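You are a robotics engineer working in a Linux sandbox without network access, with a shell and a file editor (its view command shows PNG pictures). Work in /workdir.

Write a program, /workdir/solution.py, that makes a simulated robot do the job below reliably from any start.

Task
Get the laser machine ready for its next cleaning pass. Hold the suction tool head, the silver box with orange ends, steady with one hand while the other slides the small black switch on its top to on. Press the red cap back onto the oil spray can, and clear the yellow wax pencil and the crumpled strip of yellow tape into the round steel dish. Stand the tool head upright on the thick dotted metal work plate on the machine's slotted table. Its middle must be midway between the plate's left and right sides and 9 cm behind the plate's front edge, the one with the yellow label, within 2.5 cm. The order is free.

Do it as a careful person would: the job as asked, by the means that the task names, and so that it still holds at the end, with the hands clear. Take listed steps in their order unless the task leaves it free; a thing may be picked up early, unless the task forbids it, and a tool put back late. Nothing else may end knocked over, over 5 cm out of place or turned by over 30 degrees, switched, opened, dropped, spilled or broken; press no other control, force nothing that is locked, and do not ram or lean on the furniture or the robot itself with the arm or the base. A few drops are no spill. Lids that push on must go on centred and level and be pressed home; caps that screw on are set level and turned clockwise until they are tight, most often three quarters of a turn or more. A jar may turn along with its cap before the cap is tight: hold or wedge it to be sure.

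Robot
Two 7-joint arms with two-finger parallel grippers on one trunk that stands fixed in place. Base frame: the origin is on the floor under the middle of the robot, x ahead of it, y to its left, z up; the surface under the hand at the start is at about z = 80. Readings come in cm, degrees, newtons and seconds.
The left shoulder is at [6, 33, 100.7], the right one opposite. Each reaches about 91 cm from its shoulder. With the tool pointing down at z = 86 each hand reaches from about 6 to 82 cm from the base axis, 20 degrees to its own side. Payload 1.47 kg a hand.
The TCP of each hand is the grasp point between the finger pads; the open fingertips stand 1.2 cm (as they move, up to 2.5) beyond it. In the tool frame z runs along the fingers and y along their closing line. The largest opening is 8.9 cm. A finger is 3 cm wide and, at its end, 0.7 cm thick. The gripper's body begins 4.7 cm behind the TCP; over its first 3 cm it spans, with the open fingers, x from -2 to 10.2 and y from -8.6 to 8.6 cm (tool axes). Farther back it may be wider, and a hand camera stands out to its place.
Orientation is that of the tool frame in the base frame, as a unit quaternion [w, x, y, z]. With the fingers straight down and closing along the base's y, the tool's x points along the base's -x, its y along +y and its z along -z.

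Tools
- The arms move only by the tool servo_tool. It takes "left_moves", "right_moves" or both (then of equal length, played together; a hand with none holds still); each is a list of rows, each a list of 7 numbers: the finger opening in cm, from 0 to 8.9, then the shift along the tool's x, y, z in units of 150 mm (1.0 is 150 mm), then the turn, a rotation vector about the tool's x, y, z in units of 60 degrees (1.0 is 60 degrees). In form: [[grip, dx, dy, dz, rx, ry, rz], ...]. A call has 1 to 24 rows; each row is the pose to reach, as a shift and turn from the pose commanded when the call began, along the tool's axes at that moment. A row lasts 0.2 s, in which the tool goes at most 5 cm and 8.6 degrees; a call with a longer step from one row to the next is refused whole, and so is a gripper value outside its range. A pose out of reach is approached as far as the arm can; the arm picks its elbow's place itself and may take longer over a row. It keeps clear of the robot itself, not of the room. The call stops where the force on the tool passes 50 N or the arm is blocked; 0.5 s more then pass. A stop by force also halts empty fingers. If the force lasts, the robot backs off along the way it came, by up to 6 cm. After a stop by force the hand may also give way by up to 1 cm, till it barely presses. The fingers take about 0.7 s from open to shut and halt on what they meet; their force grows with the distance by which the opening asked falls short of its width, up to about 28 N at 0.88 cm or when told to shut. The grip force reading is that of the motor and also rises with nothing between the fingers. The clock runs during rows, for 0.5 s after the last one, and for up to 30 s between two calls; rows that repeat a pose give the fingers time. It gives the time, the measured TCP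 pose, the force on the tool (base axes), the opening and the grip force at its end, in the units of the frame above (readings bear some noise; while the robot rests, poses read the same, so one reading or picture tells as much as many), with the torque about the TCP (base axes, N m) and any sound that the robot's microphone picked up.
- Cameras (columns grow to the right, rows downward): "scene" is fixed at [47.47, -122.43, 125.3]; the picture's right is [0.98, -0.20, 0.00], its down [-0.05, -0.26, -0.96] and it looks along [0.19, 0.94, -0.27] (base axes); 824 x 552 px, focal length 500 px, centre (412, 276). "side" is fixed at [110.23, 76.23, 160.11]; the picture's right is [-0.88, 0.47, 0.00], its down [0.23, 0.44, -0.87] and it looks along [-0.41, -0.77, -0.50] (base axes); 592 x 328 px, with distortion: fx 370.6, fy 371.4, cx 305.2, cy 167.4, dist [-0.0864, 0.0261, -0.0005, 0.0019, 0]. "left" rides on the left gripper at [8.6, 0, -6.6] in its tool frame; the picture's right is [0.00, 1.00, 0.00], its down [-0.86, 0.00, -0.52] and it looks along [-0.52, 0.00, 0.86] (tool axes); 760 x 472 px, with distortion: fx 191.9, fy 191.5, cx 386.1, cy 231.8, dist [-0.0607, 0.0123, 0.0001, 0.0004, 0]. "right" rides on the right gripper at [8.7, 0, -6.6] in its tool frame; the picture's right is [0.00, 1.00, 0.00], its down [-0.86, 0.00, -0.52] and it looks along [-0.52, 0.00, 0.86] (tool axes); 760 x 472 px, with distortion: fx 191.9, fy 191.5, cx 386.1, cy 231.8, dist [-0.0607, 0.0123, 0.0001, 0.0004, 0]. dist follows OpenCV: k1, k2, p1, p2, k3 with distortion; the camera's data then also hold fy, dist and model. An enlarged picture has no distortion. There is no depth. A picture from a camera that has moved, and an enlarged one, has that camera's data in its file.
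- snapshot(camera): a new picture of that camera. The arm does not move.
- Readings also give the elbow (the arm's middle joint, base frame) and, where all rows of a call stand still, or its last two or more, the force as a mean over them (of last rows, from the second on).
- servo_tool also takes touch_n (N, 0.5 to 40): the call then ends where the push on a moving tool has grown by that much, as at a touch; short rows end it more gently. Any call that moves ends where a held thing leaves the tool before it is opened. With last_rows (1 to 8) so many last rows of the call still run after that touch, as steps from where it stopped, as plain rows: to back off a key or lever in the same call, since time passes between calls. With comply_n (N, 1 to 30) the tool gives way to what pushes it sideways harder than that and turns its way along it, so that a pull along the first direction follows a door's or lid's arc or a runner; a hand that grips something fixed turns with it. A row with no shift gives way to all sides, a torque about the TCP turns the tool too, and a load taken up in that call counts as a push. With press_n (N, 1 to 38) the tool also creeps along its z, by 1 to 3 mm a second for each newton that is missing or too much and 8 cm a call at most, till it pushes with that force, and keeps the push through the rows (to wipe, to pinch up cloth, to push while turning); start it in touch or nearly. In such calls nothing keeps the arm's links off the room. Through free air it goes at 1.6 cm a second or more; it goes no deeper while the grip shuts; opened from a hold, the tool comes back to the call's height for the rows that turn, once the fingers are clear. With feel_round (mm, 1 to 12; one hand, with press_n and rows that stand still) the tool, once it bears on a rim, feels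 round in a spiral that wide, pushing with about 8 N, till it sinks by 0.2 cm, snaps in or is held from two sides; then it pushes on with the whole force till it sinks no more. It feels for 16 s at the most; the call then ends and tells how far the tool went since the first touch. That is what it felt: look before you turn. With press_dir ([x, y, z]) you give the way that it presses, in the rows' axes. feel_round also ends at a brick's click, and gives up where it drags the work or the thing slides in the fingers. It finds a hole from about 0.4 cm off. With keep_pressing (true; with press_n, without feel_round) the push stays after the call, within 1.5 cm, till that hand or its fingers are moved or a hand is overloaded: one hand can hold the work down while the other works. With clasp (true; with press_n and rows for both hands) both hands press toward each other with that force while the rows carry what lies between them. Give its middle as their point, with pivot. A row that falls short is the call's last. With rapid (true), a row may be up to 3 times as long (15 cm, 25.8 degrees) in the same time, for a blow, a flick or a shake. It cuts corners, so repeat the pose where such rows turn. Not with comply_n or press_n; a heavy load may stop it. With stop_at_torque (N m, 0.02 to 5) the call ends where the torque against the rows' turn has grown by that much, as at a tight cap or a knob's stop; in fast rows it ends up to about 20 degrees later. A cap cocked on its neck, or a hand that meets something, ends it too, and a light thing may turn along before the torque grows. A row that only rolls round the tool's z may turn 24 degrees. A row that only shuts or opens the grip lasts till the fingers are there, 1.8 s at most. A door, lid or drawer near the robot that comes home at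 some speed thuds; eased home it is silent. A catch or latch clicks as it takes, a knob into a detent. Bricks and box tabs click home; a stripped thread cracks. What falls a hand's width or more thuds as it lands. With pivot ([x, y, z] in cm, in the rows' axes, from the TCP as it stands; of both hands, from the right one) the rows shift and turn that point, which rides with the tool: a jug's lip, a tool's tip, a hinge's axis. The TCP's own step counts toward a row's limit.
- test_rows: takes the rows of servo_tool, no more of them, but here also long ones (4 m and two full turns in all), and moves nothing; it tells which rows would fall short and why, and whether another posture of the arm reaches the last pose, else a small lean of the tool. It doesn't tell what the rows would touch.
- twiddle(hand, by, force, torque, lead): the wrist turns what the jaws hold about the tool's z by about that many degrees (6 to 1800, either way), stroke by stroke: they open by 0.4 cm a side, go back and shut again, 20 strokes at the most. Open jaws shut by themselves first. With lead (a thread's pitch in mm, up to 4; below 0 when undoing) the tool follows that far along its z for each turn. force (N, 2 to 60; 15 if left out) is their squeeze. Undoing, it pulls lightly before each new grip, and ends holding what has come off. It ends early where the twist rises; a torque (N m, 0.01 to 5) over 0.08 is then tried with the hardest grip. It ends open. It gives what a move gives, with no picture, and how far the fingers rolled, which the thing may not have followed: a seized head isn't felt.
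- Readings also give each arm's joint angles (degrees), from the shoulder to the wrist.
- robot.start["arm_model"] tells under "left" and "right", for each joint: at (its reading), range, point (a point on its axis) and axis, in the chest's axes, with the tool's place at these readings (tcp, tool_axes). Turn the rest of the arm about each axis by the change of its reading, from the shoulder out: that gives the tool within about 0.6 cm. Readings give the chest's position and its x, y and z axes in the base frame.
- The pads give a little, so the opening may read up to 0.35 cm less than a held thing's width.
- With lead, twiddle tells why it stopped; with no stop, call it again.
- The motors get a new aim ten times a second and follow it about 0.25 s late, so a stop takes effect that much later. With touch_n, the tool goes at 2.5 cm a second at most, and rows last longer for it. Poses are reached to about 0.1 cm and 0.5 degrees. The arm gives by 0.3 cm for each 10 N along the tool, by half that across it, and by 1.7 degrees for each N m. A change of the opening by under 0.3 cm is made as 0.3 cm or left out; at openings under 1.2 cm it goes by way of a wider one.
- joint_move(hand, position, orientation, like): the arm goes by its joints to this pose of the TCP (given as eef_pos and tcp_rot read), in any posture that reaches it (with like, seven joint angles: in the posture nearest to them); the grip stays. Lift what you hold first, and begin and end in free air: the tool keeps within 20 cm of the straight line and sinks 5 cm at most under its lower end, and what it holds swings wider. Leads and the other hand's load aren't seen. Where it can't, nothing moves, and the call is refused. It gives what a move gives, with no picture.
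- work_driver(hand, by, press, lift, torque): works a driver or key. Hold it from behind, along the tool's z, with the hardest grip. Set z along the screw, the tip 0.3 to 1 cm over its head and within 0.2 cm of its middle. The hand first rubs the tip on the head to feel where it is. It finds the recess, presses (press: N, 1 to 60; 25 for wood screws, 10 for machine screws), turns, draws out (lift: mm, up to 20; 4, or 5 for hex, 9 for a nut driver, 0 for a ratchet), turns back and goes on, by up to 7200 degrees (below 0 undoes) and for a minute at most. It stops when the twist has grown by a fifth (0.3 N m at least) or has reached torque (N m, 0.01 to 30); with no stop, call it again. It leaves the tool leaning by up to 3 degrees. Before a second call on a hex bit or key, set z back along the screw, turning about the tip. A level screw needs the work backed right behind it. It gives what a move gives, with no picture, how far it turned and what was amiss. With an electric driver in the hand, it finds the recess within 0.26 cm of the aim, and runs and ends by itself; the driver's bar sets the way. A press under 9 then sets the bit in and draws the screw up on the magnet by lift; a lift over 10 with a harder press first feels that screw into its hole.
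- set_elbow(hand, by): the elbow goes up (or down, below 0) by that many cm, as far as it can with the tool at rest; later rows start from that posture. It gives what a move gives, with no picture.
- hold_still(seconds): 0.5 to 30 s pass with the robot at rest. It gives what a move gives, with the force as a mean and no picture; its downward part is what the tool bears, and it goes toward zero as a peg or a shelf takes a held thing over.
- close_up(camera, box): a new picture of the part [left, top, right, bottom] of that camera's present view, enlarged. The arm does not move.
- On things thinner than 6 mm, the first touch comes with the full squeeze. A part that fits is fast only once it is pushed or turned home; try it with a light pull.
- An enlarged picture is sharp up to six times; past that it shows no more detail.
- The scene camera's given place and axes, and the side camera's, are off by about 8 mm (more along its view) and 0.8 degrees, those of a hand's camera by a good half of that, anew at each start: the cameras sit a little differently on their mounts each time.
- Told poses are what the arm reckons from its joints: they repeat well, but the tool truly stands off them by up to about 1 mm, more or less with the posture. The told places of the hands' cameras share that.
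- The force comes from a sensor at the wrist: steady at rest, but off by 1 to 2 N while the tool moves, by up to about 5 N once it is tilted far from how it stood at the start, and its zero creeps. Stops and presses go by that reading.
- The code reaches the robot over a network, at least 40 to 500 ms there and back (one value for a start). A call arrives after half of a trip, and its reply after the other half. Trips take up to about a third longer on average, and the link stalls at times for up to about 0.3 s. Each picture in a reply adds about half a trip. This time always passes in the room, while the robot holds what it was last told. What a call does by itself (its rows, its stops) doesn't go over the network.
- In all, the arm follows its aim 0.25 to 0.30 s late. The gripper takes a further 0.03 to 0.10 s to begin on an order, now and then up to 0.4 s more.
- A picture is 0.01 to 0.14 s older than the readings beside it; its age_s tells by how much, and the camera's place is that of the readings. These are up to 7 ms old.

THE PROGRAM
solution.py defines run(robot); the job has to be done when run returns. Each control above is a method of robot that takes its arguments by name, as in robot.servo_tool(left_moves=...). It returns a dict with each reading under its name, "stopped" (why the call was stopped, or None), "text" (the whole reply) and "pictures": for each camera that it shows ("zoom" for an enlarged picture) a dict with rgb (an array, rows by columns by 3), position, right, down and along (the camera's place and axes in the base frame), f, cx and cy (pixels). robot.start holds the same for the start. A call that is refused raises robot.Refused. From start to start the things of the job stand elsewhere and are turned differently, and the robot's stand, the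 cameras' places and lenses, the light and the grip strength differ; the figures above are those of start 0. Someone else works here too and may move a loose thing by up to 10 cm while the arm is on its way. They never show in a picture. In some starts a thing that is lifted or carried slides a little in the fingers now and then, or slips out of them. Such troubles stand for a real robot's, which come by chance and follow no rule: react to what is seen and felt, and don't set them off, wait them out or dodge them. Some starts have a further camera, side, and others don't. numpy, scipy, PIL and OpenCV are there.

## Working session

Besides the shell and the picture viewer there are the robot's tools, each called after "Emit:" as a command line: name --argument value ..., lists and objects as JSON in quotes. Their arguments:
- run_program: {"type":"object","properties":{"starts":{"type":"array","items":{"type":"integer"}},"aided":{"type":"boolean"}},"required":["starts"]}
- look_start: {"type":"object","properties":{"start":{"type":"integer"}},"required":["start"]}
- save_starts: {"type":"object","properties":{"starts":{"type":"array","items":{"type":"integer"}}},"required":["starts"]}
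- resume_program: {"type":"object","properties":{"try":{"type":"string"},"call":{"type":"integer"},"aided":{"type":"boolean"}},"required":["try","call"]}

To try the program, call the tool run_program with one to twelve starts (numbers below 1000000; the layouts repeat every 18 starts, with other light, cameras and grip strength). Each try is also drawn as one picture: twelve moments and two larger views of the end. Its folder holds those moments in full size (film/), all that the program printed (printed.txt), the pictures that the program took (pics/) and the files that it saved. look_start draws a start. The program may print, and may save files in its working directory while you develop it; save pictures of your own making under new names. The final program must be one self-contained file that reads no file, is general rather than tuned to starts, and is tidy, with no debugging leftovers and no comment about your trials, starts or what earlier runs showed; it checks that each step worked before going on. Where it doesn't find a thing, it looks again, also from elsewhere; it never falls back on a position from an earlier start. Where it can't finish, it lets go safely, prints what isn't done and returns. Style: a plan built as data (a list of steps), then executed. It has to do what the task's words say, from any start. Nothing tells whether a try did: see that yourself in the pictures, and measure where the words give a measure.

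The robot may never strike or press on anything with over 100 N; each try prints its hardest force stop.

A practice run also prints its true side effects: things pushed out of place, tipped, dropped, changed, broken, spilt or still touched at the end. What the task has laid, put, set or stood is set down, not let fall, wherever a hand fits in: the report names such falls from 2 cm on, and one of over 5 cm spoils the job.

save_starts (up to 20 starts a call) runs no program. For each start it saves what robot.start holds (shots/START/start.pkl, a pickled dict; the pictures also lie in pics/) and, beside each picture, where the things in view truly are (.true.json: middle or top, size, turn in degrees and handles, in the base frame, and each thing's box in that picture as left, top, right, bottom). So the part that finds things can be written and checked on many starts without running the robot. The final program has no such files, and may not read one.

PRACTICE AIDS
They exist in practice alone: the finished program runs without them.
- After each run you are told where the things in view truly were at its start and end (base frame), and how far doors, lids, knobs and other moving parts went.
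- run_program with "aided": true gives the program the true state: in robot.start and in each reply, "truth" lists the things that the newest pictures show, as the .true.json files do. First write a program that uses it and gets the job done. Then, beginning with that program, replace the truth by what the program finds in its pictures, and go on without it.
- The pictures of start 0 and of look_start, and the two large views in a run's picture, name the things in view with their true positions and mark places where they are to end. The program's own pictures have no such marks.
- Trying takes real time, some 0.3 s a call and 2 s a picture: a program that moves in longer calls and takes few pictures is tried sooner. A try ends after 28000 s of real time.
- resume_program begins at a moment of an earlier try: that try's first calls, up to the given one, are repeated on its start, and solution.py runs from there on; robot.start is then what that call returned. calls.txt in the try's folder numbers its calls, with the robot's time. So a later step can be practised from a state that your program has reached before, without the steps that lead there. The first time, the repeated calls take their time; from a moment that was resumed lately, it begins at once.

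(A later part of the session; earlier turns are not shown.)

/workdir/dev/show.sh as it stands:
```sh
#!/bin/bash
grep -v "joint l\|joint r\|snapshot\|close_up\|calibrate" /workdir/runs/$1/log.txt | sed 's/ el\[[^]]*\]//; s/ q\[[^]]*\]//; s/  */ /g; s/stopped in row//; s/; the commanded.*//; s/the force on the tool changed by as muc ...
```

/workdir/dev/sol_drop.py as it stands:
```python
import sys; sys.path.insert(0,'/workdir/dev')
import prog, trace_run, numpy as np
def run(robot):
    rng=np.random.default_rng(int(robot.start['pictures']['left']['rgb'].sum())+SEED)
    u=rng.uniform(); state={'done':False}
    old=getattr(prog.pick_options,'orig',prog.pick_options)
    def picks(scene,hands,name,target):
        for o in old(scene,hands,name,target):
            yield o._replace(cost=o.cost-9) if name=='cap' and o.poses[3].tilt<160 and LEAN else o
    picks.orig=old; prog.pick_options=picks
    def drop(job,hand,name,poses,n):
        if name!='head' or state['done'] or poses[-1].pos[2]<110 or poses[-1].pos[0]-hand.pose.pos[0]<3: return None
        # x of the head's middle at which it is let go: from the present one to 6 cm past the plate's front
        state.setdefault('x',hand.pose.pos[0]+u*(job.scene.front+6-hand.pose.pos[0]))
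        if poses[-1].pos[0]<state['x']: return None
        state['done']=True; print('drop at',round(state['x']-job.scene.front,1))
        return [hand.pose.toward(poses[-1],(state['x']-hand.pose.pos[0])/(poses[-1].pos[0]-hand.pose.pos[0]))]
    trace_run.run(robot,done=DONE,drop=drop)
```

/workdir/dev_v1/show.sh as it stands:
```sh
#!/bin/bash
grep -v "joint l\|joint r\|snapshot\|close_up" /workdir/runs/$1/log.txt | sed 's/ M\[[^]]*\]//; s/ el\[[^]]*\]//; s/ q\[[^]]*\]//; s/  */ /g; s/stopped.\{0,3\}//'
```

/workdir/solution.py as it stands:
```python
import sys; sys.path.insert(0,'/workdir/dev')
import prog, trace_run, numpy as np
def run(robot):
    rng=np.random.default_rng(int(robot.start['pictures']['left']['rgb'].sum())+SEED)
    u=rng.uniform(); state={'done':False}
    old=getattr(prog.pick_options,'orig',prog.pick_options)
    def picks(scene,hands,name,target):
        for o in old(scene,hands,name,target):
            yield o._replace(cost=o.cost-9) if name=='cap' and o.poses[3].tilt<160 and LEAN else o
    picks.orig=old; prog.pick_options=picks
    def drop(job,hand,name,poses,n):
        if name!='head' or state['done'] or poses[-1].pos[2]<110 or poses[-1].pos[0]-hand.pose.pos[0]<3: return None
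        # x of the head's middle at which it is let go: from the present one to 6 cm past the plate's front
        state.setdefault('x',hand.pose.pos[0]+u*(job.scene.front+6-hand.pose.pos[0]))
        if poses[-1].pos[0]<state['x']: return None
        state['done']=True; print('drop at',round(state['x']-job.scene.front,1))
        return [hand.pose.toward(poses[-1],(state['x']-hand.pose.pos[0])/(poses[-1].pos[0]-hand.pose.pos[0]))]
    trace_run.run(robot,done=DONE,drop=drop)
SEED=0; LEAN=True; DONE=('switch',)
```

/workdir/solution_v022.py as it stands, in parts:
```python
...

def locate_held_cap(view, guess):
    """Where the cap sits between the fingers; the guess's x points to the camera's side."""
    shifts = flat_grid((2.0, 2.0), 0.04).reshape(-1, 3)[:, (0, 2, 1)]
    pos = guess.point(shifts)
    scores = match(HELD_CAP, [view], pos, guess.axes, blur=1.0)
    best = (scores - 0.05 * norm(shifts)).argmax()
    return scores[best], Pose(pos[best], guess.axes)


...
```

Emit:
run_program --starts '[30,31,32,33,34,35]' --aided true

```text
start 30: the program ran to its end; ended at 496 s after 257 calls; force stops 0; side effects: none; picture: runs/028_start30/film.png
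truly, at the start (base frame, cm): suction tool head middle [44.1, -34.9, 89.7], turned -90.0 degrees; tool head switch middle [43.8, -42.7, 92.8], slid to 0.0 (shut 0.0, open 0.9); penetrating oil can middle [44.2, 14.5, 88.1], turned -13.0 degrees; wax pencil middle [42.2, -14.5, 80.4], turned 54.0 degrees; steel parts dish middle [47.1, 0.2, 82.1], turned 81.0 degrees; crumpled tape middle [31.1, -42.0, 80.2], turned -30.0 degrees; metal work plate middle [108.7, -33.2, 92.0], turned -90.0 degrees
truly, at the end (base frame, cm): suction tool head middle [94.8, -35.9, 103.5], turned -90.0 degrees; tool head switch middle [94.6, -43.7, 106.6], slid to 0.0 (shut 0.0, open 0.9); penetrating oil can middle [44.2, 14.5, 88.1], turned -13.0 degrees; wax pencil middle [47.1, 0.3, 81.8], turned 71.0 degrees; steel parts dish middle [47.0, 0.2, 82.1], turned 82.0 degrees; crumpled tape middle [46.9, 0.3, 82.3], turned -160.0 degrees; metal work plate middle [108.6, -33.2, 92.0], turned -90.0 degrees
truly, parts that move: tool head switch slides from 0 (shut) to 9 (open) mm: 0 at the start, 0 to 0 on the way, 0 at the end; load key slides from 0 (shut) to 4 (open) mm: -0 at the start, -0 to -0 on the way, -0 at the end; chuck turn key slides from 0 (shut) to 4 (open) mm: -0 at the start, -0 to -0 on the way, -0 at the end; park key slides from 0 (shut) to 4 (open) mm: -0 at the start, -0 to -0 on the way, -0 at the end; head up key slides from 0 (shut) to 4 (open) mm: -0 at the start, -0 to -0 on the way, -0 at the end; head down key slides from 0 (shut) to 4 (open) mm: -0 at the start, -0 to -0 on the way, -0 at the end; power dial turns from 0 (shut) to 120 (open) degrees: 60 at the start, 60 to 60 on the way, 60 at the end; table in key slides from 0 (shut) to 4 (open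) mm: -0 at the start, -0 to -0 on the way, -0 at the end
drop at -14.3
Trying to stand the tool head on the work plate: test drop
Trying to stand the tool head on the work plate: the right hand did not arrive: stopped in row 5 (right hand): the held thing left the tool; the commanded pose is now the measured one
All done.

start 31: the program ran to its end; ended at 282 s after 185 calls; force stops 0; side effects: none; picture: runs/028_start31/film.png
truly, at the start (base frame, cm): suction tool head middle [53.5, -15.4, 89.7], turned -90.0 degrees; tool head switch middle [53.3, -23.2, 92.8], slid to 0.0 (shut 0.0, open 0.9); penetrating oil can middle [47.6, 16.0, 88.1], turned 93.0 degrees; wax pencil middle [28.0, -18.7, 80.4], turned 42.0 degrees; steel parts dish middle [30.8, 4.5, 82.1], turned 176.0 degrees; crumpled tape middle [42.5, -27.7, 80.2], turned -43.0 degrees; metal work plate middle [103.6, -28.2, 92.0], turned -90.0 degrees; load key middle [52.8, 32.0, 88.1], slid to -0.0 (shut 0.0, open 0.4); chuck turn key middle [57.4, 30.6, 88.1], slid to -0.0 (shut 0.0, open 0.4); lid middle [32.0, 30.0, 82.3], turned -90.0 degrees; sooty test piece middle [56.5, 15.0, 80.4], turned -102.0 degrees
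truly, at the end (base frame, cm): suction tool head middle [89.9, -31.1, 103.5], turned -92.0 degrees; tool head switch middle [89.4, -38.9, 106.6], slid to 0.0 (shut 0.0, open 0.9); penetrating oil can middle [47.6, 16.0, 88.1], turned 93.0 degrees; wax pencil middle [30.6, 4.0, 81.8], turned 50.0 degrees; steel parts dish middle [30.8, 4.5, 82.1], turned 176.0 degrees; crumpled tape middle [30.8, 4.5, 82.3], turned -81.0 degrees; metal work plate middle [103.6, -28.2, 92.0], turned -90.0 degrees; start key middle [52.8, 55.0, 88.1], slid to -0.0 (shut 0.0, open 0.4); stop key middle [52.8, 48.5, 88.1], slid to -0.0 (shut 0.0, open 0.4); head left key middle [57.4, 56.4, 88.1], slid to -0.0 (shut 0.0, open 0.4)
truly, parts that move: tool head switch slides from 0 (shut) to 9 (open) mm: 0 at the start, 0 to 0 on the way, 0 at the end; load key slides from 0 (shut) to 4 (open) mm: -0 at the start, -0 to -0 on the way, -0 at the end; chuck turn key slides from 0 (shut) to 4 (open) mm: -0 at the start, -0 to -0 on the way, -0 at the end; head up key slides from 0 (shut) to 4 (open) mm: -0 at the start, -0 to -0 on the way, -0 at the end; park key slides from 0 (shut) to 4 (open) mm: -0 at the start, -0 to -0 on the way, -0 at the end; power dial turns from 0 (shut) to 120 (open) degrees: 60 at the start, 60 to 60 on the way, 60 at the end; head down key slides from 0 (shut) to 4 (open) mm: -0 at the start, -0 to -0 on the way, -0 at the end; emergency stop slides from 0 (shut) to 7 (open) mm: 0 at the start, 0 to 0 on the way, 0 at the end
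drop at -11.8
Trying to stand the tool head on the work plate: test drop
All done.

start 32: the program ran to its end; ended at 476 s after 222 calls; force stops 0; side effects: none; picture: runs/028_start32/film.png
truly, at the start (base frame, cm): suction tool head middle [52.1, -19.7, 89.7], turned -90.0 degrees; tool head switch middle [51.9, -27.5, 92.8], slid to 0.0 (shut 0.0, open 0.9); penetrating oil can middle [27.3, 45.0, 88.1], turned -61.0 degrees; wax pencil middle [20.8, -4.0, 80.4], turned 5.0 degrees; steel parts dish middle [38.1, 17.5, 82.1], turned 75.0 degrees; crumpled tape middle [30.3, -16.1, 80.2], turned 17.0 degrees; metal work plate middle [98.6, -3.2, 92.0], turned -90.0 degrees; lid middle [27.0, 35.4, 82.3], turned -90.0 degrees; sooty test piece middle [51.5, 20.4, 80.4], turned -102.0 degrees
truly, at the end (base frame, cm): suction tool head middle [84.8, -6.2, 103.5], turned -90.0 degrees; tool head switch middle [84.5, -14.0, 106.6], slid to 0.0 (shut 0.0, open 0.9); penetrating oil can middle [27.3, 44.9, 88.1], turned -61.0 degrees; wax pencil middle [38.2, 17.3, 82.7], turned 10.0 degrees; steel parts dish middle [38.1, 17.5, 82.1], turned 75.0 degrees; crumpled tape middle [38.0, 17.4, 82.2], turned 22.0 degrees; metal work plate middle [98.6, -3.2, 92.0], turned -90.0 degrees; lid middle [27.3, 44.9, 95.3], turned -91.0 degrees; load key middle [47.8, 57.0, 88.1], slid to -0.0 (shut 0.0, open 0.4); park key middle [47.8, 63.5, 88.1], slid to -0.0 (shut 0.0, open 0.4); stop key middle [47.8, 73.5, 88.1], slid to -0.0 (shut 0.0, open 0.4); head up key middle [52.4, 59.9, 88.1], slid to -0.0 (shut 0.0, open 0.4); chuck turn key middle [52.4, 55.6, 88.1], slid to -0.0 (shut 0.0, open 0.4); head down key middle [52.4, 64.2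, 88.1], slid to -0.0 (shut 0.0, open 0.4); table in key middle [52.4, 68.5, 88.1], slid to -0.0 (shut 0.0, open 0.4); table out key middle [52.4, 72.8, 88.1], slid to -0.0 (shut 0.0, open 0.4)
truly, parts that move: tool head switch slides from 0 (shut) to 9 (open) mm: 0 at the start, 0 to 0 on the way, 0 at the end; chuck turn key slides from 0 (shut) to 4 (open) mm: -0 at the start, -0 to -0 on the way, -0 at the end; emergency stop slides from 0 (shut) to 7 (open) mm: 0 at the start, 0 to 0 on the way, 0 at the end; load key slides from 0 (shut) to 4 (open) mm: -0 at the start, -0 to -0 on the way, -0 at the end; head up key slides from 0 (shut) to 4 (open) mm: -0 at the start, -0 to -0 on the way, -0 at the end; park key slides from 0 (shut) to 4 (open) mm: -0 at the start, -0 to -0 on the way, -0 at the end; power dial turns from 0 (shut) to 120 (open) degrees: 60 at the start, 60 to 60 on the way, 60 at the end; head down key slides from 0 (shut) to 4 (open) mm: -0 at the start, -0 to -0 on the way, -0 at the end
drop at 2.8
Trying to stand the tool head on the work plate: test drop
All done.

start 33: the program ran to its end; ended at 457 s after 249 calls; force stops 0; side effects: none; picture: runs/028_start33/film.png
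truly, at the start (base frame, cm): suction tool head middle [41.4, -9.8, 89.7], turned -90.0 degrees; tool head switch middle [41.1, -17.6, 92.8], slid to 0.0 (shut 0.0, open 0.9); penetrating oil can middle [30.2, 14.3, 88.1], turned 94.0 degrees; wax pencil middle [23.0, -32.6, 80.4], turned 110.0 degrees; steel parts dish middle [27.0, 2.0, 82.1], turned -90.0 degrees; crumpled tape middle [36.2, -50.9, 80.2], turned -74.0 degrees; metal work plate middle [98.6, -28.2, 92.0], turned -90.0 degrees
truly, at the end (base frame, cm): suction tool head middle [85.3, -30.9, 103.5], turned -89.0 degrees; tool head switch middle [85.2, -38.7, 106.6], slid to 0.0 (shut 0.0, open 0.9); penetrating oil can middle [30.1, 14.3, 88.1], turned 93.0 degrees; wax pencil middle [27.2, 1.7, 81.8], turned -11.0 degrees; steel parts dish middle [27.0, 1.9, 82.1], turned -90.0 degrees; crumpled tape middle [27.1, 2.0, 82.3], turned -60.0 degrees; metal work plate middle [98.6, -28.2, 92.0], turned -90.0 degrees; start key middle [47.8, 55.0, 88.1], slid to -0.0 (shut 0.0, open 0.4); stop key middle [47.8, 48.5, 88.1], slid to -0.0 (shut 0.0, open 0.4); head left key middle [52.4, 56.4, 88.1], slid to -0.0 (shut 0.0, open 0.4); head right key middle [52.4, 52.1, 88.1], slid to -0.0 (shut 0.0, open 0.4); park key middle [47.8, 38.5, 88.1], slid to -0.0 (shut 0.0, open 0.4); table out key middle [52.4, 47.8, 88.1], slid to -0.0 (shut 0.0, open 0.4); table in key middle [52.4, 43.5, 88.1], slid to -0.0 (shut 0.0, open 0.4); head down key middle [52.4, 39.2, 88.1], slid to -0.0 (shut 0.0, open 0.4)
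truly, parts that move: tool head switch slides from 0 (shut) to 9 (open) mm: 0 at the start, 0 to 0 on the way, 0 at the end; load key slides from 0 (shut) to 4 (open) mm: -0 at the start, -0 to -0 on the way, -0 at the end; chuck turn key slides from 0 (shut) to 4 (open) mm: -0 at the start, -0 to -0 on the way, -0 at the end; head up key slides from 0 (shut) to 4 (open) mm: -0 at the start, -0 to -0 on the way, -0 at the end; power dial turns from 0 (shut) to 120 (open) degrees: 60 at the start, 60 to 60 on the way, 60 at the end; park key slides from 0 (shut) to 4 (open) mm: -0 at the start, -0 to -0 on the way, -0 at the end; emergency stop slides from 0 (shut) to 7 (open) mm: 0 at the start, 0 to 0 on the way, 0 at the end; head down key slides from 0 (shut) to 4 (open) mm: -0 at the start, -0 to -0 on the way, -0 at the end
Trying to clear the first strip (pencil or tape) into the dish: the fingers did not close on the first strip
Trying to clear the first strip (pencil or tape) into the dish: the first strip has moved
Trying to clear the first strip (pencil or tape) into the dish: the first strip has moved
drop at -25.1
Trying to stand the tool head on the work plate: test drop
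All done.

start 34: the program ran to its end; ended at 330 s after 184 calls; force stops 0; side effects: none; picture: runs/028_start34/film.png
truly, at the start (base frame, cm): suction tool head middle [47.9, -26.6, 89.7], turned -90.0 degrees; tool head switch middle [47.7, -34.4, 92.8], slid to 0.0 (shut 0.0, open 0.9); penetrating oil can middle [43.2, 13.8, 88.1], turned -112.0 degrees; wax pencil middle [28.5, -39.5, 80.4], turned -108.0 degrees; steel parts dish middle [31.3, -5.0, 82.1], turned 48.0 degrees; crumpled tape middle [36.5, -46.8, 80.2], turned -83.0 degrees; metal work plate middle [103.6, -28.2, 92.0], turned -90.0 degrees; lid middle [32.0, 19.9, 82.3], turned -90.0 degrees; sooty test piece middle [56.5, 4.9, 80.4], turned -102.0 degrees
truly, at the end (base frame, cm): suction tool head middle [89.9, -31.2, 103.5], turned -92.0 degrees; tool head switch middle [89.4, -39.0, 106.6], slid to 0.0 (shut 0.0, open 0.9); penetrating oil can middle [43.2, 13.8, 88.1], turned -111.0 degrees; wax pencil middle [31.4, -5.1, 81.8], turned -130.0 degrees; steel parts dish middle [31.3, -5.0, 82.1], turned 48.0 degrees; crumpled tape middle [31.4, -5.0, 82.3], turned -84.0 degrees; metal work plate middle [103.6, -28.2, 92.0], turned -90.0 degrees; start key middle [52.8, 55.0, 88.1], slid to -0.0 (shut 0.0, open 0.4); stop key middle [52.8, 48.5, 88.1], slid to -0.0 (shut 0.0, open 0.4); head left key middle [57.4, 56.4, 88.1], slid to -0.0 (shut 0.0, open 0.4)
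truly, parts that move: tool head switch slides from 0 (shut) to 9 (open) mm: 0 at the start, 0 to 0 on the way, 0 at the end; load key slides from 0 (shut) to 4 (open) mm: -0 at the start, -0 to -0 on the way, -0 at the end; chuck turn key slides from 0 (shut) to 4 (open) mm: -0 at the start, -0 to -0 on the way, -0 at the end; head up key slides from 0 (shut) to 4 (open) mm: -0 at the start, -0 to -0 on the way, -0 at the end; park key slides from 0 (shut) to 4 (open) mm: -0 at the start, -0 to -0 on the way, -0 at the end; power dial turns from 0 (shut) to 120 (open) degrees: 60 at the start, 60 to 60 on the way, 60 at the end; head down key slides from 0 (shut) to 4 (open) mm: -0 at the start, -0 to -0 on the way, -0 at the end; emergency stop slides from 0 (shut) to 7 (open) mm: 0 at the start, 0 to 0 on the way, 0 at the end
drop at -24.0
Trying to stand the tool head on the work plate: test drop
All done.

start 35: the program ran to its end; ended at 289 s after 184 calls; force stops 0; side effects: none; picture: runs/028_start35/film.png
truly, at the start (base frame, cm): suction tool head middle [46.6, -29.6, 89.7], turned -90.0 degrees; tool head switch middle [46.4, -37.4, 92.8], slid to 0.0 (shut 0.0, open 0.9); penetrating oil can middle [39.0, 24.5, 88.1], turned -116.0 degrees; wax pencil middle [26.4, -27.5, 80.4], turned -131.0 degrees; steel parts dish middle [33.2, -2.4, 82.1], turned 93.0 degrees; crumpled tape middle [37.8, -39.1, 80.2], turned 70.0 degrees; metal work plate middle [98.6, -23.2, 92.0], turned -90.0 degrees; lid middle [27.0, 21.4, 82.3], turned -90.0 degrees; sooty test piece middle [51.5, 6.4, 80.4], turned -102.0 degrees; rusty test piece middle [55.0, 14.4, 80.4], turned -82.0 degrees
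truly, at the end (base frame, cm): suction tool head middle [84.8, -25.9, 103.5], turned -91.0 degrees; tool head switch middle [84.5, -33.7, 106.6], slid to 0.0 (shut 0.0, open 0.9); penetrating oil can middle [39.0, 24.5, 88.1], turned -116.0 degrees; wax pencil middle [33.2, -2.6, 81.8], turned -170.0 degrees; steel parts dish middle [33.2, -2.4, 82.1], turned 93.0 degrees; crumpled tape middle [33.2, -2.3, 82.3], turned 56.0 degrees; metal work plate middle [98.6, -23.2, 92.0], turned -90.0 degrees; start key middle [47.8, 60.0, 88.1], slid to -0.0 (shut 0.0, open 0.4); stop key middle [47.8, 53.5, 88.1], slid to -0.0 (shut 0.0, open 0.4); park key middle [47.8, 43.5, 88.1], slid to -0.0 (shut 0.0, open 0.4); head right key middle [52.4, 57.1, 88.1], slid to -0.0 (shut 0.0, open 0.4); head left key middle [52.4, 61.4, 88.1], slid to -0.0 (shut 0.0, open 0.4); table out key middle [52.4, 52.8, 88.1], slid to -0.0 (shut 0.0, open 0.4); table in key middle [52.4, 48.5, 88.1], slid to -0.0 (shut 0.0, open 0.4); lid middle [39.0, 24.5, 95.3], turned -88.0 degrees; load key middle [47.8, 37.0, 88.1], slid to -0.0 (shut 0.0, open 0.4)
truly, parts that move: tool head switch slides from 0 (shut) to 9 (open) mm: 0 at the start, 0 to 0 on the way, 0 at the end; load key slides from 0 (shut) to 4 (open) mm: -0 at the start, -0 to -0 on the way, -0 at the end; chuck turn key slides from 0 (shut) to 4 (open) mm: -0 at the start, -0 to -0 on the way, -0 at the end; head up key slides from 0 (shut) to 4 (open) mm: -0 at the start, -0 to -0 on the way, -0 at the end; power dial turns from 0 (shut) to 120 (open) degrees: 60 at the start, 60 to 60 on the way, 60 at the end; emergency stop slides from 0 (shut) to 7 (open) mm: 0 at the start, 0 to 0 on the way, 0 at the end; park key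 slides from 0 (shut) to 4 (open) mm: -0 at the start, -0 to -0 on the way, -0 at the end; head down key slides from 0 (shut) to 4 (open) mm: -0 at the start, -0 to -0 on the way, -0 at the end
drop at -14.7
Trying to stand the tool head on the work plate: test drop
All done.
```

```bash
cd /workdir && cp solution_v022.py solution.py; for s in 30 31 32 33 34 35; do echo "== $s"; bash dev/show.sh 028_start$s | grep "TRUTH head\|find head\|held_cap\|plumb" | sed 's/yaw //; s/ > //; s/locate_held_cap/hc/' | cut -c1-80 | tr '\n' ';' | cut -c1-700; echo; done; bash dev/show.sh 028_start33 | grep -A32 "begin right" | grep "TRUTH\|locate\|PRINT\|begin" | head -16 | cut -c1-130
```

```text
== 30
find head 0.60 [ 44.13 -34.87 80. ] 0.5;hc 1.30 [44.04 14.64 98.78] -100.0 shift [ 0. -0. 0.08];plumb in -5.6 6.8;plumb out 2.1; TRUTH head [56.1, -35.9, 89.7] -84.0 tilt 0; TRUTH head [73.2, -35.2, 89.7] -92.0 tilt 0;find head 0.61 [ 72.89 -35.21 80. ] -2.4; TRUTH head [74.2, -34.0, 89.7] -94.0 tilt 0;find head 0.59 [ 74.1 -33.88 80. ] -2.9;plumb in -2.2 11.4;plumb out -2.2; TRUTH head [94.8, -35.9, 103.5] -90.0 tilt 0;

== 31
find head 1.02 [ 53.63 -15.43 80. ] -0.1;hc 1.49 [47.54 16.05 98.67] 60.4 shift [-0.04 -0. 0. ]; TRUTH head [70.0, -21.3, 89.7] -101.0 tilt 0;find head 0.76 [ 69.51 -21.21 80. ] -10.6;plumb in 1.3 10.8;plumb out 1.3; TRUTH head [89.9, -31.1, 103.5] -92.0 tilt 0;

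== 32
find head 1.00 [ 52.33 -19.73 80. ] 0.0;hc 1.37 [27.28 45.06 98.62] 139.9 shift [ 0.12 0. -0.08]; TRUTH head [54.7, -11.9, 82.7] -97.0 tilt 93;find head 0.96 [ 64.62 -13.31 82.96] -8.2 tilt 90.3 z[-0.99 0.14 -0.01];plumb in 1.3 10.9;plumb out 1.3; TRUTH head [46.9, -24.1, 89.7] -84.0 tilt 0;plumb in -2.9 11.7;plumb out -2.9; TRUTH head [84.8, -6.2, 103.5] -90.0 tilt 0;

== 33
find head 0.80 [41.4 -9.83 80. ] 0.3;hc 1.38 [30.18 14.09 98.75] -119.7 shift [ 0.04 -0. -0. ]; TRUTH head [60.5, -11.0, 83.4] -107.0 tilt 76;find head 0.98 [51.67 -8.33 81.01] -16.6 tilt 75.0 z[ 0.93 -0.28 0.26];plumb in -3.4 11.5;plumb out -3.4; TRUTH head [43.2, -7.9, 89.7] -90.0 tilt 0;plumb in -4.8 11.3;plumb out -4.8; TRUTH head [85.3, -30.9, 103.5] -89.0 tilt 0;

== 34
find head 0.68 [ 48.2 -26.5 80. ] 0.5;hc 1.22 [43.22 13.87 98.47] -79.5 shift [ 0. 0. -0.24]; TRUTH head [57.7, -26.7, 89.7] -92.0 tilt 0;find head 0.91 [ 58.07 -26.6 80. ] -1.3;plumb in -2.0 11.3;plumb out -2.0; TRUTH head [89.9, -31.2, 103.5] -92.0 tilt 0;

== 35
find head 0.70 [ 46.7 -29.57 80. ] 0.4;hc 1.42 [39.03 24.37 98.55] 60.0 shift [-0.08 0. -0.16]; TRUTH head [62.0, -29.7, 89.7] -91.0 tilt 0;find head 0.94 [ 62.03 -29.73 80. ] -0.4;plumb in -4.3 11.7;plumb out -4.3; TRUTH head [84.8, -25.9, 103.5] -91.0 tilt 0;

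 > begin right of 6 lean 25 [ 22. -38. 111.] [ 22. -38. 94.] [ 22. -38. 89.] [ 22. -38. 82.] [ 22. -38. 111.] [ 27. 2. 105.] hd -8
 > locate second strip n1 1.72 [ 25.25 -37.23 80.4 ] -159.7
PRINT Trying to clear the first strip (pencil or tape) into the dish: the first strip has moved
 > begin right of 8 lean 0 [ 29. -36. 111.] [ 29. -36. 94.] [ 29. -36. 89.] [ 29. -36. 82.] [ 29. -36. 111.] [ 27. 2. 105.] hd 92
 > locate second strip n1 1.72 [ 24.68 -37.33 80.4 ] -159.8
 > locate second strip n1 1.71 [ 24.62 -37.36 80.4 ] -159.1
 > begin right of 8 lean 0 [ 28. -36. 83.] [ 28. -36. 88.] [26. -2. 88.] [26. -2. 84.] hd -100
 TRUTH pencil [27.0, 1.4, 85.8] yaw -10.0 tilt 0
 > locate dish n1 0.48 [27.2 2.17 80. ] 0.0
 TRUTH pencil [27.2, 1.7, 81.8] yaw -11.0 tilt 0
 > locate second strip n1 1.56 [27.27 1.63 82.1 ] 79.5
 > locate dish n1 0.54 [27.23 2. 80. ] 0.0
 > begin right of 8 lean 0 [ 36. -51. 111.] [ 36. -51. 94.] [ 36. -51. 89.] [ 36. -51. 82.] [ 36. -51. 111.] [ 27. 2. 105.] hd 15
 > locate second strip n1 1.54 [ 36.16 -50.87 80.4 ] -76.5
 > locate second strip n1 1.47 [ 36.16 -50.9 80.4 ] -75.7
 > begin right of 8 lean 0 [ 36. -51. 83.] [ 36. -51. 92.] [27. 2. 92.] [27. 2. 84.] hd -60
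```

```bash
cd /workdir && sed -i 's/state.setdefault(.x.,.*/state.setdefault("x",job.scene.front+LO+u*(HI-LO))/' dev/sol_drop.py && (cat dev/sol_drop.py; echo "SEED=1; LEAN=False; LO,HI=-10,8; DONE=('switch','cap',*prog.STRIPS)") > solution.py
```

```text
(no output)
```

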